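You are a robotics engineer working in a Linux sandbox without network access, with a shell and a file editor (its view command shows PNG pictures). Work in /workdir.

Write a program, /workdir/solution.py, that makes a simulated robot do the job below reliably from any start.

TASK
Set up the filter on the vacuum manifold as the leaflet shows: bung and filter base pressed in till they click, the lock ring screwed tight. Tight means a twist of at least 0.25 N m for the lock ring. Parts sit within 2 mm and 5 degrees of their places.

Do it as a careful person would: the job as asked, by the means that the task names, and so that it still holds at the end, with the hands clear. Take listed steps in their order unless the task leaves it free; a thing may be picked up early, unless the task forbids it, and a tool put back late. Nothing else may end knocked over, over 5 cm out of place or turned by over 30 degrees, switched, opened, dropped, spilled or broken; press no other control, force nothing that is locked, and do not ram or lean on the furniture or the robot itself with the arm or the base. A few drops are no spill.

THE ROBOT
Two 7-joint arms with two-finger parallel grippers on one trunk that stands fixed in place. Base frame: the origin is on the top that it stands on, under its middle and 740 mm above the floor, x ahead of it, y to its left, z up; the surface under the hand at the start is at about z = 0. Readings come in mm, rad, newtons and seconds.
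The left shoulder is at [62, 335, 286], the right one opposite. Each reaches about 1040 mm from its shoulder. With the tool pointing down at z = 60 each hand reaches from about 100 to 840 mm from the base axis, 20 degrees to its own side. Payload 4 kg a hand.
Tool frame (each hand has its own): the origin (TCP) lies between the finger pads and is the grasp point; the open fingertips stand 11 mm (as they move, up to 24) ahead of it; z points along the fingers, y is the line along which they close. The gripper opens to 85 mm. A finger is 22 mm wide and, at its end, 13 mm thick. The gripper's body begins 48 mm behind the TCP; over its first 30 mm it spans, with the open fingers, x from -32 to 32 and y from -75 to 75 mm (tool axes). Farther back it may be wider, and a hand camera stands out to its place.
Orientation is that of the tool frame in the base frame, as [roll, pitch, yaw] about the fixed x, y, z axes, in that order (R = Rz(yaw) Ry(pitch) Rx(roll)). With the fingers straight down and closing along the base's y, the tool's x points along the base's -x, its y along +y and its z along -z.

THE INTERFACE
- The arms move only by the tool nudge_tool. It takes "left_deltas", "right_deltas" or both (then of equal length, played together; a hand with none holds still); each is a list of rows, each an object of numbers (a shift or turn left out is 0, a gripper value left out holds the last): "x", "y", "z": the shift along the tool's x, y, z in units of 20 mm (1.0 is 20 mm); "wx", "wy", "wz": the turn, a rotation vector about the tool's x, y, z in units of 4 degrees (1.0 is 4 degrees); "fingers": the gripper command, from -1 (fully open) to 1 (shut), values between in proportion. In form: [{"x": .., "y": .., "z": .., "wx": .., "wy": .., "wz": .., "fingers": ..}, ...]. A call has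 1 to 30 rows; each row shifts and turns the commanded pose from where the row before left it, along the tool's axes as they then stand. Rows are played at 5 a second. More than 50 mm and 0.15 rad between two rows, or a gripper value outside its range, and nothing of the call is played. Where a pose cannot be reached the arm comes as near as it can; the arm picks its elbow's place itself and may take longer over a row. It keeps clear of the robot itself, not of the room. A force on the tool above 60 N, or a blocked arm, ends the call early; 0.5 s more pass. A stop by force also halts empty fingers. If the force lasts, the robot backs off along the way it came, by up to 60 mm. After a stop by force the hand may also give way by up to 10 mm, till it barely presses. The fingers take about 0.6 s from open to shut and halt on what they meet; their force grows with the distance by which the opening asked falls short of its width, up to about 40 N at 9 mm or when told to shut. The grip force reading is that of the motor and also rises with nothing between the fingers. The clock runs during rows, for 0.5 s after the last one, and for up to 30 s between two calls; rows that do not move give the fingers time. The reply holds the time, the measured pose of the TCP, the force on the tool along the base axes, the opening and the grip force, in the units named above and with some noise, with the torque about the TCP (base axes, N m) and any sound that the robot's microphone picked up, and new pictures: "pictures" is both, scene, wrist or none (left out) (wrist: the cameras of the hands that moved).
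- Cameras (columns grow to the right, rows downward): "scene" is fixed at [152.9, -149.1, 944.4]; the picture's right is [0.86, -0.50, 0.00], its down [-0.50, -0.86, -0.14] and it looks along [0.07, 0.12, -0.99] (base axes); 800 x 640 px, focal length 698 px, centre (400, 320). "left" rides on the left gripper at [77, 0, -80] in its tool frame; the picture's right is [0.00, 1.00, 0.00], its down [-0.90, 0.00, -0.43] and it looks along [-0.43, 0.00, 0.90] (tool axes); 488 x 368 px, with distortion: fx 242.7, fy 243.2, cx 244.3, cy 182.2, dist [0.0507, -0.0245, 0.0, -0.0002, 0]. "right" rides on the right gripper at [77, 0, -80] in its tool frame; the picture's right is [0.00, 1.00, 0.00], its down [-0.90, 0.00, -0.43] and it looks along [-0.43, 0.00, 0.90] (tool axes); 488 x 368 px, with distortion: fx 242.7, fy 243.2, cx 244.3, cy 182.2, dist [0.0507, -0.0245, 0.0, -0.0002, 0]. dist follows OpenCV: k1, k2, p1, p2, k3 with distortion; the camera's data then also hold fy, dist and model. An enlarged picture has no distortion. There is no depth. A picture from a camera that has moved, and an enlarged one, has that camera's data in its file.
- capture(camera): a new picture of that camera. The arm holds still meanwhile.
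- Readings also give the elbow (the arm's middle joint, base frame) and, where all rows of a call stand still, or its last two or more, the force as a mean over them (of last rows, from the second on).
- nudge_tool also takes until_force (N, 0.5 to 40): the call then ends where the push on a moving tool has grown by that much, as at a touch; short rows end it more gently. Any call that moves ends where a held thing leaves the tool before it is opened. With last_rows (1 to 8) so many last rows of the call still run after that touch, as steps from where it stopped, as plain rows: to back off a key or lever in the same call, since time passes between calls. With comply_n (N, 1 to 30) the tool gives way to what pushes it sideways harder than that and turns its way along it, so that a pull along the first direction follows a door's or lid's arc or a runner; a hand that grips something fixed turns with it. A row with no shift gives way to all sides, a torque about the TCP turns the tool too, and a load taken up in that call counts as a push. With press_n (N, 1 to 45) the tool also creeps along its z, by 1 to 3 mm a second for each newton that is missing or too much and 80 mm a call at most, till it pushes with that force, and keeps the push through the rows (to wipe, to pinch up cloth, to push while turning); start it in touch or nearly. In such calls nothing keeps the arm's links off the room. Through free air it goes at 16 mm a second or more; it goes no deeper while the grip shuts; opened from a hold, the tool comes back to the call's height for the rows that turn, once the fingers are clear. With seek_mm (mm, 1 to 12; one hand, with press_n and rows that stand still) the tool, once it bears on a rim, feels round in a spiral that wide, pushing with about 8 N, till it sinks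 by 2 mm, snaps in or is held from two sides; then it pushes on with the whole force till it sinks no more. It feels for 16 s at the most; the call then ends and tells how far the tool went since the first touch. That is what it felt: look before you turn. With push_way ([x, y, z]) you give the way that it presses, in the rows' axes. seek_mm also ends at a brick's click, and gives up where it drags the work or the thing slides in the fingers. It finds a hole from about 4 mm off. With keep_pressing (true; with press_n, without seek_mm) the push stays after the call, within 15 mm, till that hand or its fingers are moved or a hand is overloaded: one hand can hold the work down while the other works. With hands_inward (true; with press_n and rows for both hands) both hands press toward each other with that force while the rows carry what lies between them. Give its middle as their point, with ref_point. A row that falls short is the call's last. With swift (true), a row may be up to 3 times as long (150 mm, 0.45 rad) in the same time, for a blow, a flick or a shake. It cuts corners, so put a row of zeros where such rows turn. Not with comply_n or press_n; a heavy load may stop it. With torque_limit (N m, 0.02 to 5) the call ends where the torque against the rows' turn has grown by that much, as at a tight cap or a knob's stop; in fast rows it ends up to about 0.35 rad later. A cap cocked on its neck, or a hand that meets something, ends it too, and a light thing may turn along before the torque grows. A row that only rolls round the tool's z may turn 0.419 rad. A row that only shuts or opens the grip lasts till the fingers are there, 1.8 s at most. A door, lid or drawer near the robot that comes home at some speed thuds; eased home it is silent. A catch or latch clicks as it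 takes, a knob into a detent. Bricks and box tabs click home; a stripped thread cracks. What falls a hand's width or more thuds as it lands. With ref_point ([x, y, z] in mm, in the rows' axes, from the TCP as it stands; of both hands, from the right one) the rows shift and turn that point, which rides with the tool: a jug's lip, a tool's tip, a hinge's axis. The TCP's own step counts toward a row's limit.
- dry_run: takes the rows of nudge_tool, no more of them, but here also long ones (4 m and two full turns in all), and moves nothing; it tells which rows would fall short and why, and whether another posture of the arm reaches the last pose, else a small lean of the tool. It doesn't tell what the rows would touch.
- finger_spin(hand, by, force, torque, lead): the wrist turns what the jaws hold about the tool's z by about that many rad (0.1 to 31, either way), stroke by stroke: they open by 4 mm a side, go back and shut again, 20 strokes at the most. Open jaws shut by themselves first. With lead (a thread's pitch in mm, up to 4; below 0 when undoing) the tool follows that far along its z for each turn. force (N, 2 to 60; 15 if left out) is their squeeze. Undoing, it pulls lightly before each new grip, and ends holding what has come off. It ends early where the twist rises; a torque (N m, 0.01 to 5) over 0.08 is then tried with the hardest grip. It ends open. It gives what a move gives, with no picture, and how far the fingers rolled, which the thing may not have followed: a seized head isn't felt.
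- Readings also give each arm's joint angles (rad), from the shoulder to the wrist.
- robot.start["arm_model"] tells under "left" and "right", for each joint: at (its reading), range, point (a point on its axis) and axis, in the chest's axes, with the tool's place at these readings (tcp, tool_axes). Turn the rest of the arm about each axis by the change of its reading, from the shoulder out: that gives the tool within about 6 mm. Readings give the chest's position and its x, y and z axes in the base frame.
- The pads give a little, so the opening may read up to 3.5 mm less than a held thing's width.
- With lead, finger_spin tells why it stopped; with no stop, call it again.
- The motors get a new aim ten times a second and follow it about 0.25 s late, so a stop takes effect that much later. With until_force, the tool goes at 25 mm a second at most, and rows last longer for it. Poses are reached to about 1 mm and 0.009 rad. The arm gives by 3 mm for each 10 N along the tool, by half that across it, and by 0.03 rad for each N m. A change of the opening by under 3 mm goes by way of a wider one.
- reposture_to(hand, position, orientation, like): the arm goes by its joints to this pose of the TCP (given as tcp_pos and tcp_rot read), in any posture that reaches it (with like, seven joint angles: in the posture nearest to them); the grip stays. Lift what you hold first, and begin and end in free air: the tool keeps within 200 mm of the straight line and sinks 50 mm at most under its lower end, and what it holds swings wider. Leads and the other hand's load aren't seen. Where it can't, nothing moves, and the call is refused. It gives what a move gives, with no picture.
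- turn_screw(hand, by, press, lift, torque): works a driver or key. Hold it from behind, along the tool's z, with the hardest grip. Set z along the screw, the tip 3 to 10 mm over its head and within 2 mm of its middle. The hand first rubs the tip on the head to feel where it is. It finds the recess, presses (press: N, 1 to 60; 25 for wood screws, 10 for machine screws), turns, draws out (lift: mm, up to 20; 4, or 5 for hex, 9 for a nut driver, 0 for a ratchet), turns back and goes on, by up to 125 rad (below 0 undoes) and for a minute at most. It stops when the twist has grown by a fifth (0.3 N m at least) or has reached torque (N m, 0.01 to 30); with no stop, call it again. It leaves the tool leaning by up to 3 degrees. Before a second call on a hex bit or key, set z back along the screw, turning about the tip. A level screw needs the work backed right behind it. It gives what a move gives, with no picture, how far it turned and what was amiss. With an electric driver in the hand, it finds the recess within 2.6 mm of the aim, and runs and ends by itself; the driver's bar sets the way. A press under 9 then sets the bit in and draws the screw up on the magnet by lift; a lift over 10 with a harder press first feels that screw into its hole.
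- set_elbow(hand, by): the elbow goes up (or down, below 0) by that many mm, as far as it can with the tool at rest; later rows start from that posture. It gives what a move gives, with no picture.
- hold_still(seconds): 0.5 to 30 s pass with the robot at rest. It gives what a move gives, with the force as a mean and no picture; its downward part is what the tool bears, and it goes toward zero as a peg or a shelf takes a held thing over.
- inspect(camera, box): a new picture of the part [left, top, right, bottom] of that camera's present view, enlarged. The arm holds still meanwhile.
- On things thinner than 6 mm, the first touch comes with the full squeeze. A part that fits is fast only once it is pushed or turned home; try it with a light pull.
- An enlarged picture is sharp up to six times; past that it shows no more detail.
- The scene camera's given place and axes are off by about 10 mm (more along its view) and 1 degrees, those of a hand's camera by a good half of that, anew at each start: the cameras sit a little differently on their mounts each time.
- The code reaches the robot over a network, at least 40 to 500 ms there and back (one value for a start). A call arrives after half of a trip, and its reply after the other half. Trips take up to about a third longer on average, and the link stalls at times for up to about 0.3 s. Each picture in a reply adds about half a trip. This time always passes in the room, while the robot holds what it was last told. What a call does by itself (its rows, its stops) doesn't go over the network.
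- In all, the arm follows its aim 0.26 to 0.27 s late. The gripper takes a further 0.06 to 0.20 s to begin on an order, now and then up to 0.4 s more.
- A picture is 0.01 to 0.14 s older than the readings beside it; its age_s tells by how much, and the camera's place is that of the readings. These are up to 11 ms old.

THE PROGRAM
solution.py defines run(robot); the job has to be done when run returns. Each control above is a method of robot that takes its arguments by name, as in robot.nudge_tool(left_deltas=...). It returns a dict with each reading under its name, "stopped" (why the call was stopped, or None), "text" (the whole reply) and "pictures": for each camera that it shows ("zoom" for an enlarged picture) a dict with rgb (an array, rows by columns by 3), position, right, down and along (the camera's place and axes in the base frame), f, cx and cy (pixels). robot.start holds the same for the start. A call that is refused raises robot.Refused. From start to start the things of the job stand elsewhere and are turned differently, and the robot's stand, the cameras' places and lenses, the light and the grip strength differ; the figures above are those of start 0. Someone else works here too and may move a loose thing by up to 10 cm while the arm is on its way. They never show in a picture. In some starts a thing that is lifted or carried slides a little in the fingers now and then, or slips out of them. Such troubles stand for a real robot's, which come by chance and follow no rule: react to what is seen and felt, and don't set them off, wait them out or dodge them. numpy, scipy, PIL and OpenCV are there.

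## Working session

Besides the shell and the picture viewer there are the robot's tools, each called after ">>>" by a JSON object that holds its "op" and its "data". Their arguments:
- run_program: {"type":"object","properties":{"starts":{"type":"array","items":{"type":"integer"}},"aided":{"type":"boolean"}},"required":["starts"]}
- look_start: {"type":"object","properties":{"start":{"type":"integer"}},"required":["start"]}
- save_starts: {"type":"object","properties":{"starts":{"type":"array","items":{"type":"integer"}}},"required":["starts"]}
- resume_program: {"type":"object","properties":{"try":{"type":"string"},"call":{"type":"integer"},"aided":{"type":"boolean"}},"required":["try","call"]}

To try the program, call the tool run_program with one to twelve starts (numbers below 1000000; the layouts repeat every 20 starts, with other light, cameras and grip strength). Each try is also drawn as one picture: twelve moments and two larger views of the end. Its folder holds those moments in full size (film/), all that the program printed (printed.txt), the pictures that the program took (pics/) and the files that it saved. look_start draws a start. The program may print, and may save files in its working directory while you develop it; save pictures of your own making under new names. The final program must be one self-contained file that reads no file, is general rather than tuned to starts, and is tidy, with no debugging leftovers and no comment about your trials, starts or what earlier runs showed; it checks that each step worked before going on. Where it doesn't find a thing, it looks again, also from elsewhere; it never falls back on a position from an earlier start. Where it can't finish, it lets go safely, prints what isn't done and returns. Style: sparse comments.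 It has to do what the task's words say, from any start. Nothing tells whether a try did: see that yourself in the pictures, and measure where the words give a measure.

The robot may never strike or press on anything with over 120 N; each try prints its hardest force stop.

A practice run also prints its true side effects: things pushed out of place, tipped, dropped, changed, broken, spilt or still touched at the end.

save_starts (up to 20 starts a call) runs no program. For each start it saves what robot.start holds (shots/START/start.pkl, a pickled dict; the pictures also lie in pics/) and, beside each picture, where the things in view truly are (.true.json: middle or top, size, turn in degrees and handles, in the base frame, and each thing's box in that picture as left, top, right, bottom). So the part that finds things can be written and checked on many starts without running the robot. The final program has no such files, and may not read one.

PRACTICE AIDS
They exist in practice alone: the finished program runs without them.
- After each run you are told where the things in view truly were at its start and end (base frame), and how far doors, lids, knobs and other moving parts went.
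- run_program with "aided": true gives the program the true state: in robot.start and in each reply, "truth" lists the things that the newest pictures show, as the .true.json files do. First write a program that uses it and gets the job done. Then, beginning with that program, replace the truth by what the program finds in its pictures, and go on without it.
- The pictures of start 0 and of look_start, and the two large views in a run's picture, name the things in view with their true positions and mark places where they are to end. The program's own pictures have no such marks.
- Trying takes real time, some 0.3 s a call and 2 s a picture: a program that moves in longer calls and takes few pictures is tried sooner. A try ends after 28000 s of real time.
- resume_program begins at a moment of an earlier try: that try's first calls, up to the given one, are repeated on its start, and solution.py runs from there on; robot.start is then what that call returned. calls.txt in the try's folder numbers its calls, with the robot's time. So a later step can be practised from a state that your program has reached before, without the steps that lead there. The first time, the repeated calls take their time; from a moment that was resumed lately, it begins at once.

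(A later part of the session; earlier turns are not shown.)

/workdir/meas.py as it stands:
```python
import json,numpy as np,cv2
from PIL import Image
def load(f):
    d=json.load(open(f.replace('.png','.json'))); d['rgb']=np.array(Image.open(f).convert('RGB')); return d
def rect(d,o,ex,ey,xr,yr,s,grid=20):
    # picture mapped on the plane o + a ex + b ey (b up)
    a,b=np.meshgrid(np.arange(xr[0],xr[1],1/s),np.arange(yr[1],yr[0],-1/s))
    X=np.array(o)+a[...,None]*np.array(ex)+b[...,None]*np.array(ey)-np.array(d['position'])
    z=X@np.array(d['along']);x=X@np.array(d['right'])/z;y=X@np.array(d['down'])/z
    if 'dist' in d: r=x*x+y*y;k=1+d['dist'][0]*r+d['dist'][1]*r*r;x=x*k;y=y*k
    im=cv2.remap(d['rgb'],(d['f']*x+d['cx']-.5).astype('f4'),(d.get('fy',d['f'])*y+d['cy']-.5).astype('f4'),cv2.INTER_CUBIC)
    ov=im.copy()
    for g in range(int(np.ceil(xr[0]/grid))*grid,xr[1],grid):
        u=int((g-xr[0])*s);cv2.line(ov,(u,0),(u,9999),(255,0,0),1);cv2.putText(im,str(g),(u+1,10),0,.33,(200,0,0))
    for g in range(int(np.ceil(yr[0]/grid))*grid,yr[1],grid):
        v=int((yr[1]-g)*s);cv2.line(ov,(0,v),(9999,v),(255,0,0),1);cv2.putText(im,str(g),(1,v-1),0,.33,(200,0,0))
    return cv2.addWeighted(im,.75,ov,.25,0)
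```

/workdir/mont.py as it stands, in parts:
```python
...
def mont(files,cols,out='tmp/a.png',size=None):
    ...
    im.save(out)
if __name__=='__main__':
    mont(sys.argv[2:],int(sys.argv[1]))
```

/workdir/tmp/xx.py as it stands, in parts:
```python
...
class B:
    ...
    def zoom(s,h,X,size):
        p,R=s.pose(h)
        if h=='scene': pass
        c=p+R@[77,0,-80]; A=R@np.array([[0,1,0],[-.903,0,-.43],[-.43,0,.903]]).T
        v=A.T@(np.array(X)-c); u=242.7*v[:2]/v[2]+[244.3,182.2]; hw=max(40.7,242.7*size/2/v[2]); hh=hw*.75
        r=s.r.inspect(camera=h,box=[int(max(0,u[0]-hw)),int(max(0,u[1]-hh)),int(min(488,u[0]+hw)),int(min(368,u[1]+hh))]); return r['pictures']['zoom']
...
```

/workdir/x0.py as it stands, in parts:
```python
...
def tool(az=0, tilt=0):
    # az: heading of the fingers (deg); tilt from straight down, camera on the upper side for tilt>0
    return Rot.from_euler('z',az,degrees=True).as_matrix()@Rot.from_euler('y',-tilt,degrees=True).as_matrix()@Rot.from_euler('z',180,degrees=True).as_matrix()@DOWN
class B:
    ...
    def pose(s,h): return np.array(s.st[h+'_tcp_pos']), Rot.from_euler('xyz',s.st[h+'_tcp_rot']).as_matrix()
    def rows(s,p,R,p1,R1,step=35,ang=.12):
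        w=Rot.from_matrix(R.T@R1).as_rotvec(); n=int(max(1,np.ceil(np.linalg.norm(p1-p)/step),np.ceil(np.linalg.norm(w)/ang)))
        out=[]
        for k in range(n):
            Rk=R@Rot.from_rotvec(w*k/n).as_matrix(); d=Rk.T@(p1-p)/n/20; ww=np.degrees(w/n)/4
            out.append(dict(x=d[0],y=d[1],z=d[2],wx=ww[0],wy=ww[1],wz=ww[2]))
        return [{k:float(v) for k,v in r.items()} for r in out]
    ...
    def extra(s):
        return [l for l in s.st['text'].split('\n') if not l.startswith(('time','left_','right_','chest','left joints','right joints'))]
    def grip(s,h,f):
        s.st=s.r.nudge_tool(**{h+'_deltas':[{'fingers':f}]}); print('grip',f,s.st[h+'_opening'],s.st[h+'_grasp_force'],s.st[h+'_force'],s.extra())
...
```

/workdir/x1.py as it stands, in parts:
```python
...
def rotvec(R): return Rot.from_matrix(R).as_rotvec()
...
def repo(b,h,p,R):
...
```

>>> {"op": "run_program", "data": {"starts": [16], "aided": true}}

```text
start 16: the program crashed; ended at 130 s after 95 calls; force stops 0; side effects: none; picture: runs/009_start16/film.png
truly, at the start (base frame, mm): sintered filter disc middle [312.0, -151.0, 42.0], turned -64.0 degrees; filter funnel middle [344.0, 217.0, 43.0], turned -66.0 degrees; rubber bung middle [208.0, 183.0, 15.0], turned -78.0 degrees; filter base middle [246.0, 10.0, 36.0], turned -27.0 degrees; lock ring middle [428.0, 13.0, 11.0], turned 68.0 degrees; filter leaflet middle [588.0, 73.0, 133.0], turned -91.0 degrees; filter parts stand middle [343.0, -136.0, 19.0], turned -64.0 degrees; clear case cover middle [422.0, 465.0, 52.0], turned -90.0 degrees; test vial middle [295.0, 420.0, 31.0], turned -90.0 degrees; test vial middle [295.0, 490.0, 31.0], turned -90.0 degrees; black vial cap middle [235.0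, 420.0, 7.0], turned -90.0 degrees
truly, at the end (base frame, mm): sintered filter disc middle [312.0, -151.0, 42.0], turned -64.0 degrees; filter funnel middle [344.0, 217.0, 43.0], turned -66.0 degrees; rubber bung middle [208.0, 183.0, 15.0], turned -78.0 degrees; filter base middle [246.0, 10.0, 36.0], turned -27.0 degrees; lock ring middle [428.0, 13.0, 11.0], turned 68.0 degrees; filter parts stand middle [343.0, -136.0, 19.0], turned -64.0 degrees; clear case cover middle [422.0, 465.0, 52.0], turned -90.0 degrees; test vial middle [295.0, 420.0, 31.0], turned -90.0 degrees; test vial middle [295.0, 490.0, 31.0], turned -90.0 degrees; test vial middle [295.0, 560.0, 31.0], turned -90.0 degrees; black vial cap middle [235.0, 420.0, 7.0], turned -90.0 degrees; black vial cap middle [235.0, 490.0, 7.0], turned -90.0 degrees; black vial cap middle [235.0, 560.0, 7.0], turned -90.0 degrees; filter leaflet middle [588.0, 73.0, 133.0], turned -91.0 degrees; test kit case middle [350.0, 740.0, 16.0], turned -90.0 degrees
repo left [330. 450. 350.] dt 3.2 err [-0.8  0.   0.3] q [-0.41 -0.04  0.01  1.76  0.    1.42  2.78] dq [-0.1  -0.   -0.09  0.   -0.01 -0.    0.01] []
repo right [363. -50. 330.] dt 3.4 err [-0.4 -0.5 -0.1] q [ 0.75  0.25  0.    1.5  -0.    1.4   1.61] dq [-0.05  0.   -0.07 -0.    0.02 -0.   -0.02] []
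right go [352.  66. 280.] err [ 0.3 -0.5  1.3] [ 0.   -0.09  0.18] F [1.0, 0.0, -0.2] q [1.011, 0.456, 0.127, 1.351, -0.058, 1.339, 0.689] None []
right go [208. 183. 245.] err [1.1 0.1 0.2] [-0.06 -0.03 -0.22] F [-0.1, -0.6, -0.8] q [1.405, 0.583, 0.211, 1.26, -0.119, 1.312, 0.37] None []
right go [344. 217. 273.] err [-0.5  1.   0.8] [-0.17 -0.43 -0.33] F [0.6, 0.4, -0.4] q [1.161, 0.801, 0.187, 0.759, -0.126, 1.59, 0.532] None []
filter base 70 45 ['right hand out of reach, approached as far as the arm can: row 1 (row 1: joint 4 at its end (1 is at the shoulder); short by 13.0 mm and 0.105 rad)']
right go [246.  10. 266.] err [ 0.7 -0.7 -0.2] [ 0.17 -0.09 -0.1 ] F [0.8, -0.1, 0.0] q [0.857, 0.244, -0.26, 1.726, 0.068, 1.176, 0.433] None []
right go [428.  13. 241.] err [ 0.5  0.3 -1.1] [ 0.23 -0.03  0.18] F [0.0, -0.1, 0.3] q [0.663, 0.517, -0.133, 1.391, 0.066, 1.234, 0.771] None []
sintered filter disc 70 45 ['right hand out of reach, approached as far as the arm can: row 1 (row 1: joint 4 at its end (1 is at the shoulder); short by 18.0 mm and 0.087 rad)']
right go [ 312. -151.  272.] err [-1.2  0.   1.1] [ 0.11  0.21 -0.22] F [1.3, 0.2, 0.7] q [-0.056, 0.084, -0.714, 1.909, 0.058, 1.171, 0.887] None []
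Traceback (most recent call last):
  File "solution.py", line 108, in run
    pickle.dump(out,open('tmp/views.pkl','wb'))
                    ~~~~^^^^^^^^^^^^^^^^^^^^^^
FileNotFoundError: [Errno 2] No such file or directory: 'tmp/views.pkl'
```

```bash
cd /workdir; cat > t3.py <<'EOF'
from meas import *; import glob; from mont import mont
from scipy.optimize import least_squares
from scipy.spatial.transform import Rotation as Rot
from scipy.ndimage import map_coordinates
np.set_printoptions(precision=2,suppress=True,linewidth=150)
f=sorted(glob.glob('runs/009_start16/pics/*zoom.png')); D=[load(a) for a in f]
names=['port']*5+['bung']*5+['funnel']*5+['base']*5+['ring']*4+['disc']*5
def cam(d,fix):
    R=np.column_stack([d['right'],d['down'],d['along']]); return np.array(d['position'])+R@fix[:3],R@Rot.from_rotvec(fix[3:]/100).as_matrix()
def proj(d,fix,X):
    p,R=cam(d,fix); v=(X-p)@R; return v[...,:2]/v[...,2:]*d['f']+[d['cx']-.5,d['cy']-.5]
t=np.linspace(0,2*np.pi,90,endpoint=False)
def circ(c,r,z): return np.column_stack([c[0]+r*np.cos(t),c[1]+r*np.sin(t),np.full_like(t,z)])
def edges(d,fix,X,w):
    uv=proj(d,fix,X); tg=np.roll(uv,-1,0)-np.roll(uv,1,0); n=tg[:,::-1]*[1,-1]/np.linalg.norm(tg,axis=1)[:,None]
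    s=np.arange(-w-1,w+1.01,.5); P=uv[:,None]+s[None,:,None]*n[:,None]
    im=cv2.GaussianBlur(d['rgb'].astype('f4'),(0,0),.8)
    pr=cv2.remap(im,P[...,0].astype('f4'),P[...,1].astype('f4'),cv2.INTER_CUBIC)
    g=np.linalg.norm(pr[:,2:]-pr[:,:-2],axis=2); k=g[:,1:-1].argmax(1)+1; i=np.arange(len(g))
    a,b,c=g[i,k-1],g[i,k],g[i,k+1]; ok=(b>=a)&(b>=c)&(b>4); off=s[1:-1][k]+.25*(a-c)/np.minimum(a-2*b+c,-1e-6)
    return uv+off[:,None]*n,n,ok
if __name__=='__main__':
    C={'bung':[208,183],'ring':[428,13],'base':[246,10],'funnel':[344,217],'disc':[312,-151]}
    M=[('bung',17,30),('base',23.2,72),('ring',20.3,21),('funnel',19.8,85)]
    x=np.r_[np.zeros(6),np.ravel([[*C[n],r,z] for n,r,z in M])]
    for w in (30,20,12,8,4,3,2,2):
        E=[(d,j,*edges(d,x[:6],circ(x[6+4*j:],*x[8+4*j:10+4*j]),w)) for j,(n,_,_) in enumerate(M) for d,m in zip(D,names) if m==n]
        def res(x):
            r=[(((proj(d,x[:6],circ(x[6+4*j:],*x[8+4*j:10+4*j]))-e)*n).sum(1))[ok] for d,j,e,n,ok in E]
            return np.concatenate(r+[(x[8::4]-[m[1] for m in M])*(w>5)*30,(x[9::4]-[m[2] for m in M])*(w>5)*30])
        s=least_squares(res,x,loss='cauchy',f_scale=w/5); x=s.x; print(w,np.median(np.abs(s.fun)).round(3),x)
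    np.save('tmp/fix16r.npy',x[:6])
    for d,j,e,n,ok in E: r=(((proj(d,x[:6],circ(x[6+4*j:],*x[8+4*j:10+4*j]))-e)*n).sum(1))[ok]; print(M[j][0],ok.sum(),np.median(np.abs(r)).round(2),end='; ')
EOF
python3 t3.py
```

```text
30 1.816 [ -4.31  -4.09   2.23   0.35   0.19   0.13 208.15 182.27  16.22  29.96 246.6    9.65  23.26  70.46 428.02  12.57  19.52  20.92 344.   216.96  18.95
  85.  ]
20 0.596 [ -4.83  -5.46   2.6   -0.21   0.43   0.56 208.22 182.35  16.87  29.97 246.58   9.69  23.57  70.79 428.15  12.67  19.96  20.9  344.14 216.9   19.35
  85.03]
12 0.511 [ -4.9   -4.99   2.49  -0.     0.46   0.53 208.21 182.33  16.88  29.97 246.55   9.62  23.49  71.23 428.17  12.65  20.01  20.61 344.1  216.9   19.49
  84.73]
8 0.444 [ -4.84  -5.08   2.33  -0.05   0.44   0.47 208.19 182.34  16.88  29.97 246.57   9.62  23.49  71.27 428.19  12.63  20.04  20.55 344.13 216.91  19.49
  84.74]
4 0.359 [ -4.91  -4.82   2.07   0.07   0.5    0.38 208.18 182.36  16.92  29.74 246.6    9.6   23.47  71.42 428.29  12.58  20.13  20.53 344.15 216.88  19.5
  84.7 ]
3 0.331 [ -4.96  -4.76   2.05   0.1    0.53   0.36 208.18 182.37  16.92  29.75 246.59   9.6   23.46  71.49 428.32  12.55  20.16  20.57 344.15 216.87  19.5
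  84.7 ]
2 0.288 [ -4.94  -4.67   2.05   0.14   0.54   0.28 208.18 182.36  16.92  29.76 246.6    9.59  23.45  71.56 428.36  12.51  20.18  20.61 344.16 216.83  19.5
  84.7 ]
2 0.286 [ -4.98  -4.69   2.03   0.13   0.56   0.31 208.18 182.37  16.92  29.76 246.59   9.59  23.45  71.57 428.36  12.51  20.19  20.6  344.16 216.83  19.5
  84.7 ]
bung 90 0.47; bung 89 0.09; bung 90 0.08; bung 90 0.22; bung 59 1.2; base 87 0.79; base 89 0.42; base 90 0.22; base 90 0.26; base 90 0.26; ring 90 0.39; ring 85 0.4; ring 75 0.48; ring 90 0.38; funnel 86 0.7; funnel 81 0.18; funnel 85 1.11; funnel 86 0.22; funnel 83 0.08; 
```

```bash
cd /workdir; cat > t4.py <<'EOF'
from t3 import *
from scipy.ndimage import maximum_filter
fix=np.load('tmp/fix16r.npy')
def strength(ds,c,r,z):
    out=[]
    for d in ds:
        if 'g' not in d:
            im=cv2.GaussianBlur(d['rgb'].astype('f4'),(0,0),1.); d['g']=[cv2.Sobel(im,-1,1,0)/8,cv2.Sobel(im,-1,0,1)/8]
        uv=proj(d,fix,circ(c,r,z)).astype('f4'); tg=np.roll(uv,-1,0)-np.roll(uv,1,0); n=tg[:,::-1]*[1,-1]/np.linalg.norm(tg,axis=1)[:,None]
        g=[cv2.remap(a,uv[None,:,0],uv[None,:,1],cv2.INTER_LINEAR)[0] for a in d['g']]
        out.append(np.sqrt(np.linalg.norm(g[0]*n[:,:1]+g[1]*n[:,1:],axis=1)).mean())
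    return np.mean(out)
ds=[d for d,m in zip(D,names) if m=='port']
best=max((strength(ds,(x,y),r,z),x,y,r,z) for x in np.arange(346,362,1.) for y in np.arange(58,74,1.) for r in (14,17) for z in range(58,80,2)); print(best)
from scipy.optimize import minimize
s=minimize(lambda v:-strength(ds,v[:2],v[2],v[3]),best[1:],method='Nelder-Mead',options=dict(initial_simplex=np.array(best[1:])+np.vstack([np.zeros(4),np.eye(4)*.5]))); print(s.x)
C={'bung':[208.18,182.37],'ring':[428.36,12.51],'base':[246.59,9.59],'funnel':[344.16,216.83],'disc':[312,-151],'port':s.x[:2]}
ds=[d for d,m in zip(D,names) if m=='disc']
s=minimize(lambda v:-strength(ds,v[:2],v[2],v[3]),[312,-151,16,45],method='Nelder-Mead',options=dict(initial_simplex=np.array([312,-151,16,45])+np.vstack([np.zeros(4),np.eye(4)*.5]))); print(s.x); C['disc']=s.x[:2]
ims=[]
for n,zr,rr in [('port',(40,80),20),('bung',(-2,33),19),('base',(30,75),25),('disc',(35,49),18),('funnel',(-2,7),25),('funnel',(80,88),22),('ring',(-2,24),31)]:
    ds=[d for d,m in zip(D,names) if m==n]; rs=np.arange(2,rr,.15); zs=np.arange(*zr,.4)
    S=np.array([[strength(ds,C[n],r,z) for r in rs] for z in zs]); k=np.argwhere((S==maximum_filter(S,(9,5))))
    k=sorted(k,key=lambda a:-S[tuple(a)])[:9]; print(n,[(round(float(rs[b]),2),round(float(zs[a]),1),round(float(S[a,b]),1)) for a,b in k])
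mont([D[k]['rgb'] for k in (1,3,4,9,14,19,23,28)],4)
EOF
python3 t4.py
```

```text
(np.float64(5.764985286426861), np.float64(350.0), np.float64(70.0), 14, 64)
[349.87  69.88  13.86  64.77]
[ 312.02 -151.06   15.5    46.16]
port [(13.85, 64.8, 6.1), (15.2, 60.0, 3.8), (14.6, 57.6, 3.6), (16.85, 67.6, 3.5), (12.8, 50.4, 3.2), (7.55, 41.2, 3.1), (12.35, 58.4, 3.1), (2.75, 40.0, 3.0), (11.45, 71.6, 2.9)]
bung [(5.3, 28.4, 5.1), (17.0, 29.6, 5.0), (6.35, 30.8, 3.5), (5.6, -0.8, 1.7), (17.75, -1.6, 1.6), (2.3, 4.8, 1.5), (4.55, -2.0, 1.5), (15.8, 3.6, 1.4), (3.05, 2.4, 1.4)]
base [(2.9, 67.6, 9.3), (23.45, 71.6, 7.8), (16.4, 70.8, 6.3), (15.2, 73.2, 3.8), (15.35, 66.8, 3.4), (17.3, 72.0, 3.1), (23.3, 35.2, 3.1), (18.95, 52.8, 2.4), (2.45, 53.2, 2.4)]
disc [(15.5, 46.2, 4.5), (17.6, 46.6, 2.0), (2.45, 35.0, 0.5), (7.25, 41.4, 0.5), (7.25, 44.2, 0.5), (7.1, 47.0, 0.5), (6.5, 35.0, 0.5), (3.5, 43.8, 0.5), (8.15, 47.8, 0.5)]
funnel [(16.4, 2.0, 3.6), (23.3, 3.6, 3.1), (19.55, 5.2, 1.5), (9.5, -2.0, 1.1), (9.2, 0.4, 1.1), (13.55, 2.0, 1.0), (12.8, 3.2, 1.0), (11.75, 6.8, 1.0), (7.1, 5.6, 1.0)]
funnel [(19.55, 84.8, 4.1), (16.55, 84.8, 3.1), (18.35, 80.4, 1.6), (8.0, 80.0, 1.0), (9.2, 80.0, 0.9), (11.75, 87.6, 0.9), (9.8, 81.6, 0.9), (12.8, 80.0, 0.9), (7.1, 87.6, 0.9)]
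ring [(20.15, 20.4, 6.4), (28.55, 20.8, 5.9), (28.55, 0.8, 2.0), (24.35, -0.4, 1.9), (30.8, -2.0, 1.8), (17.15, 7.2, 1.8), (15.65, 14.8, 1.4), (26.0, 7.2, 1.3), (12.05, 4.0, 0.8)]
```

View /workdir/tmp/a.png

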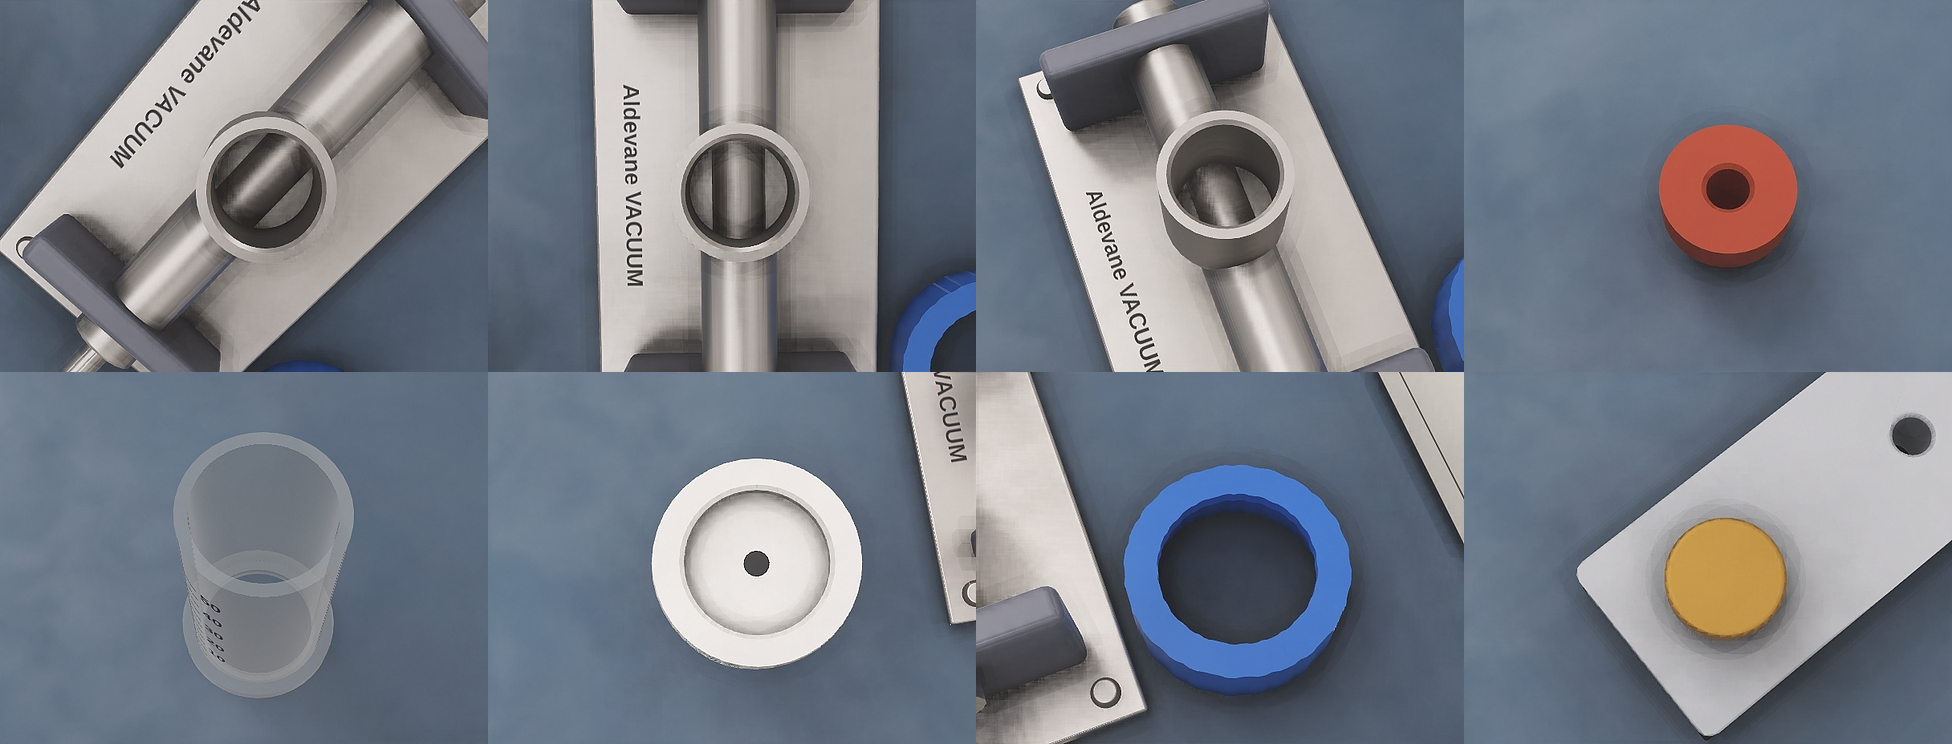

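```bash
cd /workdir; cat x0.py x1.py > solution.py; cat >> solution.py <<'EOF'
def run(robot):
    b=B(robot); h='right'
    repo(b,'left',[330,450,350],tool(225,0))
    repo(b,h,[350,70,200],tool(135,0))
    p0=b.pose(h)[0]
    def mv(rows,**k):
        b.st=robot.nudge_tool(right_deltas=rows,**k); return (b.pose(h)[0]-p0).round(1).tolist()
    o=[]
    for i in range(12): mv([{'z':1}]); o.append(mv([{'z':-1}]))
    print('alt',o)
    print('1mm',[mv([{'z':.05}]) for i in range(12)])
    print('.2mm',[mv([{'x':.01}]) for i in range(16)])
    o=[]
    for i in range(6): o.append(mv([{'z':-.05}]*10+[{'z':0}]*5))
    print('slow',o)
    o=[]
    for i in range(6): o.append(mv([{'z':.25}]*2,until_force=5))
    print('uf',o)
    print(b.st['text'])
EOF
```

```text
(no output)
```

>>> {"op": "run_program", "data": {"starts": [16]}}

```text
start 16: the program ran to its end; ended at 75 s after 66 calls; force stops 0; side effects: none; picture: runs/010_start16/film.png
truly, at the start (base frame, mm): sintered filter disc middle [312.0, -151.0, 42.0], turned -64.0 degrees; filter funnel middle [344.0, 217.0, 43.0], turned -66.0 degrees; rubber bung middle [208.0, 183.0, 15.0], turned -78.0 degrees; filter base middle [246.0, 10.0, 36.0], turned -27.0 degrees; lock ring middle [428.0, 13.0, 11.0], turned 68.0 degrees; filter leaflet middle [588.0, 73.0, 133.0], turned -91.0 degrees; filter parts stand middle [343.0, -136.0, 19.0], turned -64.0 degrees; clear case cover middle [422.0, 465.0, 52.0], turned -90.0 degrees; test vial middle [295.0, 420.0, 31.0], turned -90.0 degrees; test vial middle [295.0, 490.0, 31.0], turned -90.0 degrees; black vial cap middle [235.0, 420.0, 7.0], turned -90.0 degrees
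truly, at the end (base frame, mm): sintered filter disc middle [312.0, -151.0, 42.0], turned -64.0 degrees; filter funnel middle [344.0, 217.0, 43.0], turned -66.0 degrees; rubber bung middle [208.0, 183.0, 15.0], turned -78.0 degrees; filter base middle [246.0, 10.0, 36.0], turned -27.0 degrees; lock ring middle [428.0, 13.0, 11.0], turned 68.0 degrees; filter leaflet middle [588.0, 73.0, 133.0], turned -91.0 degrees; filter parts stand middle [343.0, -136.0, 19.0], turned -64.0 degrees; clear case cover middle [422.0, 465.0, 52.0], turned -90.0 degrees; test vial middle [295.0, 420.0, 31.0], turned -90.0 degrees; test vial middle [295.0, 490.0, 31.0], turned -90.0 degrees; test vial middle [295.0, 560.0, 31.0], turned -90.0 degrees; black vial cap middle [235.0, 420.0, 7.0], turned -90.0 degrees; black vial cap middle [235.0, 490.0, 7.0], turned -90.0 degrees; black vial cap middle [235.0, 560.0, 7.0], turned -90.0 degrees; test kit case middle [350.0, 740.0, 16.0], turned -90.0 degrees
repo left [330. 450. 350.] dt 3.2 err [-0.1 -0.1  0.3] q [-0.41 -0.04  0.01  1.76  0.    1.42  2.78] dq [-0.07  0.   -0.06 -0.   -0.    0.    0.  ] []
repo right [350.  70. 200.] dt 4.0 err [-0.1 -0.2  0.1] q [ 0.94  0.53  0.    1.5  -0.    1.11  1.42] dq [ 0.01  0.    0.01 -0.   -0.01  0.    0.01] []
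alt [[-0.5, 0.5, 0.1], [0.6, 1.0, 0.7], [0.7, -0.1, 0.2], [-0.6, -0.2, -0.3], [0.1, -0.2, 0.0], [0.1, 0.0, 0.4], [-1.0, -0.3, -0.1], [-0.6, 0.2, 0.4], [0.5, -0.2, 1.0], [0.2, -0.4, -0.3], [-0.4, 0.3, 0.3], [-0.2, 0.7, 0.4]]
1mm [[-0.4, 0.9, -1.0], [-0.4, 0.7, -2.0], [-0.2, 0.7, -3.3], [-0.2, 0.6, -4.2], [1.0, 0.5, -5.4], [-0.4, 0.7, -6.3], [0.7, 0.7, -7.6], [-0.3, 0.9, -8.5], [-0.2, 0.9, -8.5], [-0.2, -0.4, -9.9], [-0.2, 0.4, -11.2], [-0.1, 0.0, -12.0]]
.2mm [[0.0, 0.1, -12.1], [0.0, 0.1, -12.0], [0.0, 0.1, -12.0], [0.0, 0.1, -12.1], [-0.2, 1.1, -12.2], [-0.2, 1.1, -12.2], [-0.2, 1.1, -12.2], [-1.3, 1.2, -12.2], [-1.2, 1.2, -12.1], [-1.2, 1.2, -12.2], [-1.2, 1.2, -12.2], [-2.1, 2.3, -11.9], [-2.1, 2.2, -12.0], [-2.1, 2.2, -11.9], [-2.1, 2.2, -11.9], [-2.1, 2.2, -11.9]]
slow [[-2.4, 2.1, -1.8], [-2.5, 1.9, 7.7], [-2.6, 2.3, 18.2], [-2.1, 2.4, 27.6], [-2.5, 2.5, 37.7], [-1.9, 2.5, 48.0]]
uf [[-1.7, 2.7, 38.1], [-2.2, 2.6, 28.2], [-2.6, 2.1, 18.1], [-2.4, 1.9, 8.1], [-2.3, 1.7, -2.2], [-3.3, 2.1, -12.5]]
time: 75.1
left_tcp_pos: [329.9, 449.9, 350.2]
left_tcp_rot: [-3.142, -0.003, -2.356]
left_force: [-0.1, -0.9, 0.0]
left_moment: [0.01, -0.01, -0.01]
left_opening: 85.6
left_grasp_force: 0.0
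left_joint angles: [-0.478, -0.033, -0.052, 1.752, -0.002, 1.424, 2.782]
left_elbow: [48.2, 327.0, 706.6]
right_tcp_pos: [346.6, 71.9, 187.6]
right_tcp_rot: [-3.138, -0.002, 2.356]
right_force: [-0.1, -0.8, -0.8]
right_moment: [-0.02, -0.02, -0.03]
right_opening: 85.2
right_grasp_force: 0.0
right_joint angles: [0.941, 0.545, -0.012, 1.52, 0.005, 1.08, 1.403]
right_elbow: [193.1, -155.9, 647.0]
right joints allow a turn about the tool's z of: [5.411, -2.443]
chest position: [0.1, 0.1, 285.9]
chest axes: [[1.0, 0.0, 0.0], [0.0, 1.0, 0.0], [0.0, 0.0, 1.0]]
```

```bash
cd /workdir; cat > x2.py <<'EOF'
class C(B):
    def __init__(s,robot):
        B.__init__(s,robot); s.cmd={h:s.pose(h) for h in('left','right')}
    def play(s,h,poses,fingers=None,**kw):
        p,R=s.cmd[h]; rows=[]
        for p1,R1 in poses:
            d=R.T@(p1-p)/20; w=np.degrees(rotvec(R.T@R1))/4; rows.append(dict(zip(('x','y','z','wx','wy','wz'),map(float,np.r_[d,w])))); p,R=p1,R1
        if fingers is not None: rows[0]['fingers']=fingers
        for i in range(0,len(rows),30):
            s.st=s.r.nudge_tool(**{h+'_deltas':rows[i:i+30]},**kw)
            if s.st['stopped']: break
        s.cmd[h]=(p,R)
        if s.st['stopped'] or 'press_n' in kw or 'comply_n' in kw: s.cmd[h]=s.pose(h)
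    def go(s,h,p1,R1=None,step=35,quiet=True,ang=.12,**kw):
        p,R=s.cmd[h]; p1=np.array(p1,float); R1=R if R1 is None else R1; w=rotvec(R.T@R1)
        n=int(max(1,np.ceil(np.linalg.norm(p1-p)/step),np.ceil(np.linalg.norm(w)/ang)))
        s.play(h,[(p+(p1-p)*k/n,R@Rot.from_rotvec(w*k/n).as_matrix()) for k in range(1,n+1)],**kw)
        if not quiet or s.extra(): s.log(h,p1)
    def log(s,h,tag=''):
        print(h[0],tag,'at',s.pose(h)[0],'F',s.st[h+'_force'],'M',s.st[h+'_moment'],'o',s.st[h+'_opening'],[e[:170] for e in s.extra()])
    def repo(s,h,p,R):
        if repo(s,h,p,R): s.cmd[h]=(np.array(p,float),R)
    def pick(s,h,X,z,R,opening):
        s.go(h,[X[0],X[1],260],R,fingers=1-2*opening/85); s.go(h,[X[0],X[1],z+30],R); s.go(h,[X[0],X[1],z],R,step=10); s.grip(h,1); s.go(h,[X[0],X[1],260],R)
    def creep(s,h,z1,fmax,step=1):
        p,R=s.cmd[h]
        for z in np.arange(p[2]-step,z1-.01,-step):
            s.go(h,[p[0],p[1],z]); 
            if not s.extra(): print('   z',round(z,1),s.pose(h)[0],s.st[h+'_force'])
            if s.st[h+'_force'][2]>fmax or 'click' in s.st['text']: break
    def tr(s,cam='scene'):
        r=s.r.capture(camera=cam); print([(t['name'],t['centre'],t['tilt'],t['foot_top_z'],t['yaw']) for t in r['truth'] if 'leaflet' not in t['name'] and 'stand' not in t['name'] and any(w in t['name'] for w in('filter','bung','lock'))])
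P=np.array([349.9,69.9])
EOF
cat x0.py x1.py x2.py > solution.py; cat >> solution.py <<'EOF'
def run(robot):
    b=C(robot); h='right'; R=tool(120,0)
    b.repo('left',[330,450,350],tool(225,0))
    b.repo(h,[300,70,280],R)
    b.pick(h,[208.2,182.4],42.5,R,55)
    b.go(h,[*P,260]); b.go(h,[*P,113]); b.zoom(h,[*P,80],100)
    b.go(h,[*P,106],step=2,quiet=False)
    b.creep(h,70,45,1.5); b.tr(h); b.zoom(h,[*P,80],100)
    b.grip(h,-.3); b.go(h,[*P,260]); b.tr(h)
    b.pick(h,[246.6,9.6],72,R,70)
    b.go(h,[*P,260]); b.go(h,[*P,154]); b.zoom(h,[*P,110],130)
    b.go(h,[*P,147],step=2,quiet=False)
    b.creep(h,105,45,1.5); b.tr(h); b.zoom(h,[*P,110],130)
    b.grip(h,-.6); b.go(h,[*P,260]); b.tr(h); b.zoom(h,[*P,110],130)
EOF
```

```text
(no output)
```

>>> {"op": "run_program", "data": {"starts": [16], "aided": true}}

```text
start 16: the program ran to its end; ended at 81 s after 83 calls; force stops 0; side effects: none; picture: runs/011_start16/film.png
truly, at the start (base frame, mm): sintered filter disc middle [312.0, -151.0, 42.0], turned -64.0 degrees; filter funnel middle [344.0, 217.0, 43.0], turned -66.0 degrees; rubber bung middle [208.0, 183.0, 15.0], turned -78.0 degrees; filter base middle [246.0, 10.0, 36.0], turned -27.0 degrees; lock ring middle [428.0, 13.0, 11.0], turned 68.0 degrees; filter leaflet middle [588.0, 73.0, 133.0], turned -91.0 degrees; filter parts stand middle [343.0, -136.0, 19.0], turned -64.0 degrees; clear case cover middle [422.0, 465.0, 52.0], turned -90.0 degrees; test vial middle [295.0, 420.0, 31.0], turned -90.0 degrees; test vial middle [295.0, 490.0, 31.0], turned -90.0 degrees; black vial cap middle [235.0, 420.0, 7.0], turned -90.0 degrees
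truly, at the end (base frame, mm): sintered filter disc middle [312.0, -151.0, 42.0], turned -64.0 degrees; filter funnel middle [344.0, 217.0, 43.0], turned -66.0 degrees; rubber bung middle [350.0, 70.0, 63.0], turned -76.0 degrees; filter base middle [350.0, 70.0, 90.0], turned -29.0 degrees; lock ring middle [428.0, 13.0, 11.0], turned 68.0 degrees; filter leaflet middle [588.0, 73.0, 133.0], turned -91.0 degrees; clear case cover middle [422.0, 465.0, 52.0], turned -90.0 degrees; filter parts stand middle [343.0, -136.0, 19.0], turned -64.0 degrees; test vial middle [295.0, 420.0, 31.0], turned -90.0 degrees; test vial middle [295.0, 490.0, 31.0], turned -90.0 degrees; test vial middle [295.0, 560.0, 31.0], turned -90.0 degrees; black vial cap middle [235.0, 420.0, 7.0], turned -90.0 degrees; black vial cap middle [235.0, 490.0, 7.0], turned -90.0 degrees; black vial cap middle [235.0, 560.0, 7.0], turned -90.0 degrees; test kit case middle [350.0, 740.0, 16.0], turned -90.0 degrees
75.0), ('filter base', [246.0, 10.0, 36.0], 0, [0.0, 72.0], -27.0), ('lock ring', [428.0, 13.0, 11.0], 0, [0.0, 21.0], 68.0)]
grip 1 46.9 20.8 [0.1, -0.5, 0.6] []
r [349.9  69.9 147. ] at [350.2  70.1 147. ] F [0.2, 0.9, -1.0] M [0.01, -0.02, -0.02] o 46.9 []
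   z 145.5 [350.   70.2 145.7] [-0.2, -0.3, -1.7]
   z 144.0 [349.9  70.1 144.2] [0.0, 0.2, -1.6]
   z 142.5 [350.   69.7 142.8] [0.1, 0.3, -0.6]
   z 141.0 [349.5  69.7 141. ] [1.0, 0.1, -1.0]
   z 139.5 [349.6  69.5 139.9] [0.0, 0.9, -1.8]
   z 138.0 [349.6  69.7 138.2] [0.0, 0.5, -0.7]
   z 136.5 [349.8  69.9 136.4] [-0.1, -0.8, -0.5]
   z 135.0 [349.6  69.8 135. ] [0.1, -0.6, -0.7]
   z 133.5 [349.6  70.2 133.4] [-0.1, 0.0, -0.9]
   z 132.0 [349.8  70.  131.8] [0.5, 0.7, -1.4]
   z 130.5 [349.8  70.1 130.4] [0.0, -0.3, -1.2]
   z 129.0 [349.7  69.8 129.1] [0.4, -0.4, -1.1]
   z 127.5 [349.7  70.1 128.3] [-0.2, 0.4, 0.0]
r [349.9  69.9 126. ] at [349.8  70.2 128.2] F [0.4, -1.1, 2.4] M [-0.03, 0.01, 0.0] o 46.9 ['heard: snap']
r [349.9  69.9 124.5] at [350.1  70.  127.3] F [-0.7, -1.1, 4.3] M [-0.03, 0.06, -0.01] o 46.9 ['heard: snap']
   z 123.0 [350.1  70.  127.3] [-1.0, -1.2, 5.5]
   z 121.5 [350.1  70.  127.3] [-1.8, -1.8, 9.8]
   z 120.0 [350.1  70.  127.3] [-2.3, -3.0, 12.5]
   z 118.5 [350.1  70.  127.3] [-2.0, -4.7, 16.5]
   z 117.0 [350.1  70.  127.3] [-2.8, -4.8, 18.1]
r [349.9  69.9 115.5] at [350.2  70.1 127. ] F [-3.1, -5.1, 20.8] M [-0.16, 0.16, -0.01] o 46.9 ['heard: pop']
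   z 114.0 [350.2  69.9 126.2] [-3.6, -4.2, 22.1]
   z 112.5 [350.1  70.2 124.6] [-4.8, -5.1, 21.2]
   z 111.0 [350.3  70.5 123.2] [-3.9, -4.7, 21.4]
   z 109.5 [349.9  70.5 121.6] [-4.0, -3.9, 22.1]
   z 108.0 [350.   70.6 120.4] [-3.2, -3.8, 21.6]
   z 106.5 [349.8  70.8 118.9] [-2.8, -3.8, 21.8]
   z 105.0 [349.8  70.9 117.6] [-3.4, -3.3, 21.9]
[('sintered filter disc', [312.0, -151.0, 42.0], 0, [38.0, 46.0], -64.0), ('filter funnel', [344.0, 217.0, 43.0], 0, [0.0, 85.0], -66.0), ('rubber bung', [350.0, 70.0, 63.0], 0, [48.0, 78.0], -76.0), ('filter base', [350.0, 70.0, 90.0], 0, [54.0, 126.0], -29.0), ('lock ring', [428.0, 13.0, 11.0], 0, [0.0, 21.0], 68.0)]
grip -0.6 68.1 0.0 [0.9, 0.1, 1.3] []
[('sintered filter disc', [312.0, -151.0, 42.0], 0, [38.0, 46.0], -64.0), ('filter funnel', [344.0, 217.0, 43.0], 0, [0.0, 85.0], -66.0), ('rubber bung', [350.0, 70.0, 63.0], 0, [48.0, 78.0], -76.0), ('filter base', [350.0, 70.0, 90.0], 0, [54.0, 126.0], -29.0), ('lock ring', [428.0, 13.0, 11.0], 0, [0.0, 21.0], 68.0)]
```

```bash
cd /workdir; d=$(ls -d runs/* | tail -1); head -34 $d/printed.txt | cut -c1-260; tail -1 $d/calls.txt
```

```text
repo left [330. 450. 350.] dt 3.2 err [-0.4  0.1  0.1] q [-0.41 -0.04  0.01  1.76  0.    1.42  2.78] dq [-0.11  0.   -0.1  -0.   -0.    0.    0.  ] []
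repo right [300.  70. 280.] dt 5.0 err [ 0.1 -0.1 -0.1] q [ 1.03  0.4   0.    1.44 -0.    1.3   1.07] dq [-0.03  0.   -0.05 -0.01  0.02  0.01 -0.02] []
grip 1 33.0 21.0 [0.0, 0.4, -0.6] []
r [349.9  69.9 106. ] at [349.8  69.2 105.8] F [-0.7, -0.6, 0.4] M [-0.03, 0.01, -0.02] o 32.7 []
   z 104.5 [349.8  69.4 104.9] [0.6, 0.1, 0.2]
   z 103.0 [349.9  69.6 103.5] [-0.4, 0.2, -1.0]
   z 101.5 [349.9  69.8 102.2] [-0.5, -0.2, -0.4]
   z 100.0 [349.9  69.9 100.8] [-0.6, -0.3, -0.3]
   z 98.5 [350.1  69.8  98.5] [0.4, 0.6, 0.1]
   z 97.0 [349.9  69.7  97.4] [0.1, 0.4, -0.4]
   z 95.5 [350.   69.7  96.1] [0.5, -0.3, 0.0]
   z 94.0 [349.7  69.3  94.2] [-0.4, 1.2, 0.4]
   z 92.5 [349.8  69.6  92.8] [-0.1, 0.4, -1.0]
   z 91.0 [350.2  69.8  91.9] [-0.2, 0.2, 0.5]
r [349.9  69.9  89.5] at [350.4  69.5  90.8] F [0.4, -1.3, 1.6] M [-0.03, 0.02, 0.01] o 32.7 ['heard: snap']
   z 88.0 [350.4  69.5  90.8] [-1.0, -1.7, 4.7]
   z 86.5 [350.4  69.5  90.8] [-1.6, -1.8, 8.5]
   z 85.0 [350.4  69.5  90.8] [-1.6, -2.7, 10.1]
   z 83.5 [350.5  69.6  90.7] [-2.5, -5.5, 14.8]
   z 82.0 [350.4  69.6  90.7] [-3.3, -4.3, 16.6]
   z 80.5 [350.5  69.5  90.7] [-3.0, -4.4, 20.0]
   z 79.0 [350.5  69.5  90.7] [-3.4, -5.4, 22.3]
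   z 77.5 [350.1  70.   88.7] [-3.7, -6.4, 22.6]
   z 76.0 [350.1  70.   88.7] [-5.2, -6.4, 22.4]
   z 74.5 [350.1  70.   88.7] [-4.5, -8.6, 28.2]
   z 73.0 [350.1  69.9  88.7] [-6.4, -8.9, 29.4]
   z 71.5 [350.1  69.9  88.7] [-6.7, -9.7, 33.4]
   z 70.0 [350.1  69.9  88.7] [-6.8, -10.8, 35.9]
[('sintered filter disc', [312.0, -151.0, 42.0], 0, [38.0, 46.0], -64.0), ('filter funnel', [344.0, 217.0, 43.0], 0, [0.0, 85.0], -66.0), ('rubber bung', [350.0, 70.0, 63.0], 0, [48.0, 78.0], -76.0), ('filter base', [246.0, 10.0, 36.0], 0, [0.0, 72.0], -27.0),
grip -0.3 55.5 0.0 [-0.3, -0.2, 0.5] ['heard: pop']
[('sintered filter disc', [312.0, -151.0, 42.0], 0, [38.0, 46.0], -64.0), ('filter funnel', [344.0, 217.0, 43.0], 0, [0.0, 85.0], -66.0), ('rubber bung', [350.0, 70.0, 63.0], 0, [48.0, 78.0], -75.0), ('filter base', [246.0, 10.0, 36.0], 0, [0.0, 72.0], -27.0),
grip 1 46.9 20.8 [0.1, -0.5, 0.6] []
r [349.9  69.9 147. ] at [350.2  70.1 147. ] F [0.2, 0.9, -1.0] M [0.01, -0.02, -0.02] o 46.9 []
   z 145.5 [350.   70.2 145.7] [-0.2, -0.3, -1.7]
83 80.9 s inspect
```

```bash
cd /workdir; cat x0.py x1.py x2.py > solution.py; cat >> solution.py <<'EOF'
def run(robot):
    b=C(robot); h='right'; R=tool(120,0)
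    b.repo('left',[330,450,350],tool(225,0))
    b.repo(h,[300,70,280],R)
    b.pick(h,[208.2,182.4],42.5,R,55)
    b.go(h,[*P,260]); b.go(h,[*P,113])
    b.go(h,[*P,80],step=3,until_force=8,quiet=False)
    z=b.pose(h)[0][2]
    for dz in (0,2,4,6,8,10,13,16,20,25): b.go(h,[*P,z+dz],quiet=False)
    b.go(h,[*P,80],step=3,until_force=8,quiet=False)
    b.go(h,[*P,z]); b.grip(h,-.3); b.go(h,[*P,260])
    b.pick(h,[246.6,9.6],72,R,70)
    b.go(h,[*P,260]); b.go(h,[*P,154])
    b.go(h,[*P,115],step=3,until_force=8,quiet=False)
    z=b.pose(h)[0][2]
    for dz in (0,2,4,6,8,10,13,16): b.go(h,[*P,z+dz],quiet=False)
    b.tr(h)
    b.go(h,[*P,115],step=3,until_force=8,quiet=False)
    b.go(h,[*P,z]); b.grip(h,-.6); b.go(h,[*P,260]); b.tr(h)
    b.pick(h,[312,-151],65,tool(110,0),50); b.zoom(h,[312,-151,237],70)
    b.go(h,[*P,260],R); b.go(h,[*P,158]); b.zoom(h,[*P,126],70)
    b.go(h,[*P,140],step=2,until_force=3,quiet=False); b.tr(h)
    b.grip(h,-.1); b.go(h,[*P,260]); b.tr(h);b.zoom(h,[*P,126],70)
    b.pick(h,[344.2,216.8],85,R,60); b.zoom(h,[344.2,216.8,220],120)
    b.go(h,[*P,260],R); b.go(h,[*P,220]); b.zoom(h,[*P,150],120)
    b.go(h,[*P,200],step=2,until_force=3,quiet=False); b.tr(h)
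    b.grip(h,-.4); b.go(h,[*P,300]); b.tr(h);b.zoom(h,[*P,170],120)
EOF
```

```text
(no output)
```

>>> {"op": "run_program", "data": {"starts": [16], "aided": true}}

```text
start 16: the program ran to its end; ended at 93 s after 76 calls; force stops 0; side effects: none; picture: runs/012_start16/film.png
truly, at the start (base frame, mm): sintered filter disc middle [312.0, -151.0, 42.0], turned -64.0 degrees; filter funnel middle [344.0, 217.0, 43.0], turned -66.0 degrees; rubber bung middle [208.0, 183.0, 15.0], turned -78.0 degrees; filter base middle [246.0, 10.0, 36.0], turned -27.0 degrees; lock ring middle [428.0, 13.0, 11.0], turned 68.0 degrees; filter leaflet middle [588.0, 73.0, 133.0], turned -91.0 degrees; filter parts stand middle [343.0, -136.0, 19.0], turned -64.0 degrees; clear case cover middle [422.0, 465.0, 52.0], turned -90.0 degrees; test vial middle [295.0, 420.0, 31.0], turned -90.0 degrees; test vial middle [295.0, 490.0, 31.0], turned -90.0 degrees; black vial cap middle [235.0, 420.0, 7.0], turned -90.0 degrees
truly, at the end (base frame, mm): sintered filter disc middle [349.0, 70.0, 126.0], turned -53.0 degrees; filter funnel middle [349.0, 70.0, 169.0], turned -70.0 degrees; rubber bung middle [350.0, 69.0, 63.0], turned -78.0 degrees; filter base middle [350.0, 69.0, 90.0], turned -27.0 degrees; lock ring middle [428.0, 13.0, 11.0], turned 68.0 degrees; clear case cover middle [422.0, 465.0, 52.0], turned -90.0 degrees; filter leaflet middle [588.0, 73.0, 133.0], turned -91.0 degrees; test vial middle [295.0, 420.0, 31.0], turned -90.0 degrees; test vial middle [295.0, 490.0, 31.0], turned -90.0 degrees; test vial middle [295.0, 560.0, 31.0], turned -90.0 degrees; filter parts stand middle [343.0, -136.0, 19.0], turned -64.0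 degrees; black vial cap middle [235.0, 420.0, 7.0], turned -90.0 degrees; black vial cap middle [235.0, 490.0, 7.0], turned -90.0 degrees; black vial cap middle [235.0, 560.0, 7.0], turned -90.0 degrees; test kit case middle [350.0, 740.0, 16.0], turned -90.0 degrees
01] o 47.0 ["stopped in row 9 (right hand): the force on the tool changed by as much as was asked; the commanded pose now lies on the row's line, as far along as the tool got"]
grip -0.6 68.0 0.0 [0.8, -1.0, -0.1] []
[('sintered filter disc', [312.0, -151.0, 42.0], 0, [38.0, 46.0], -64.0), ('filter funnel', [344.0, 217.0, 43.0], 0, [0.0, 85.0], -66.0), ('rubber bung', [350.0, 69.0, 63.0], 0, [48.0, 78.0], -78.0), ('filter base', [350.0, 69.0, 90.0], 0, [54.0, 126.0], -28.0), ('lock ring', [428.0, 13.0, 11.0], 0, [0.0, 21.0], 68.0)]
grip 1 30.8 21.5 [0.4, -0.6, 0.0] []
r [349.9  69.9 140. ] at [349.9  69.4 149.5] F [0.5, -0.6, 0.7] M [0.01, -0.06, 0.02] o 30.8 ["stopped in row 7 (right hand): the force on the tool changed by as much as was asked; the commanded pose now lies on the row's line, as far along as the tool got"]
[('sintered filter disc', [349.0, 70.0, 127.0], 1, [122.0, 131.0], -53.0), ('filter funnel', [344.0, 217.0, 43.0], 0, [0.0, 85.0], -66.0), ('rubber bung', [350.0, 69.0, 63.0], 0, [48.0, 78.0], -78.0), ('filter base', [350.0, 70.0, 90.0], 0, [54.0, 126.0], -27.0), ('lock ring', [428.0, 13.0, 11.0], 0, [0.0, 21.0], 68.0)]
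grip -0.1 46.2 0.0 [0.3, -0.3, -1.1] []
[('sintered filter disc', [349.0, 70.0, 126.0], 0, [122.0, 130.0], -53.0), ('filter funnel', [344.0, 217.0, 43.0], 0, [0.0, 85.0], -66.0), ('rubber bung', [350.0, 69.0, 63.0], 0, [48.0, 78.0], -78.0), ('filter base', [350.0, 69.0, 90.0], 0, [54.0, 126.0], -27.0), ('lock ring', [428.0, 13.0, 11.0], 0, [0.0, 21.0], 68.0)]
grip 1 38.8 20.7 [-0.1, 0.0, 0.5] []
r [349.9  69.9 200. ] at [348.6  69.7 212.3] F [0.3, -0.7, 0.3] M [0.03, 0.04, 0.0] o 38.4 ["stopped in row 6 (right hand): the force on the tool changed by as much as was asked; the commanded pose now lies on the row's line, as far along as the tool got"]
[('sintered filter disc', [349.0, 70.0, 126.0], 0, [122.0, 130.0], -53.0), ('filter funnel', [349.0, 69.0, 169.0], 0, [126.0, 211.0], -70.0), ('rubber bung', [350.0, 69.0, 63.0], 0, [48.0, 78.0], -78.0), ('filter base', [350.0, 69.0, 90.0], 0, [54.0, 126.0], -27.0), ('lock ring', [428.0, 13.0, 11.0], 0, [0.0, 21.0], 68.0)]
grip -0.4 59.7 0.0 [0.2, 0.1, 0.9] []
[('sintered filter disc', [349.0, 70.0, 126.0], 0, [122.0, 130.0], -53.0), ('filter funnel', [349.0, 70.0, 169.0], 0, [126.0, 211.0], -70.0), ('rubber bung', [350.0, 69.0, 63.0], 0, [48.0, 78.0], -78.0), ('filter base', [350.0, 69.0, 90.0], 0, [54.0, 126.0], -27.0), ('lock ring', [428.0, 13.0, 11.0], 0, [0.0, 21.0], 68.0)]
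```

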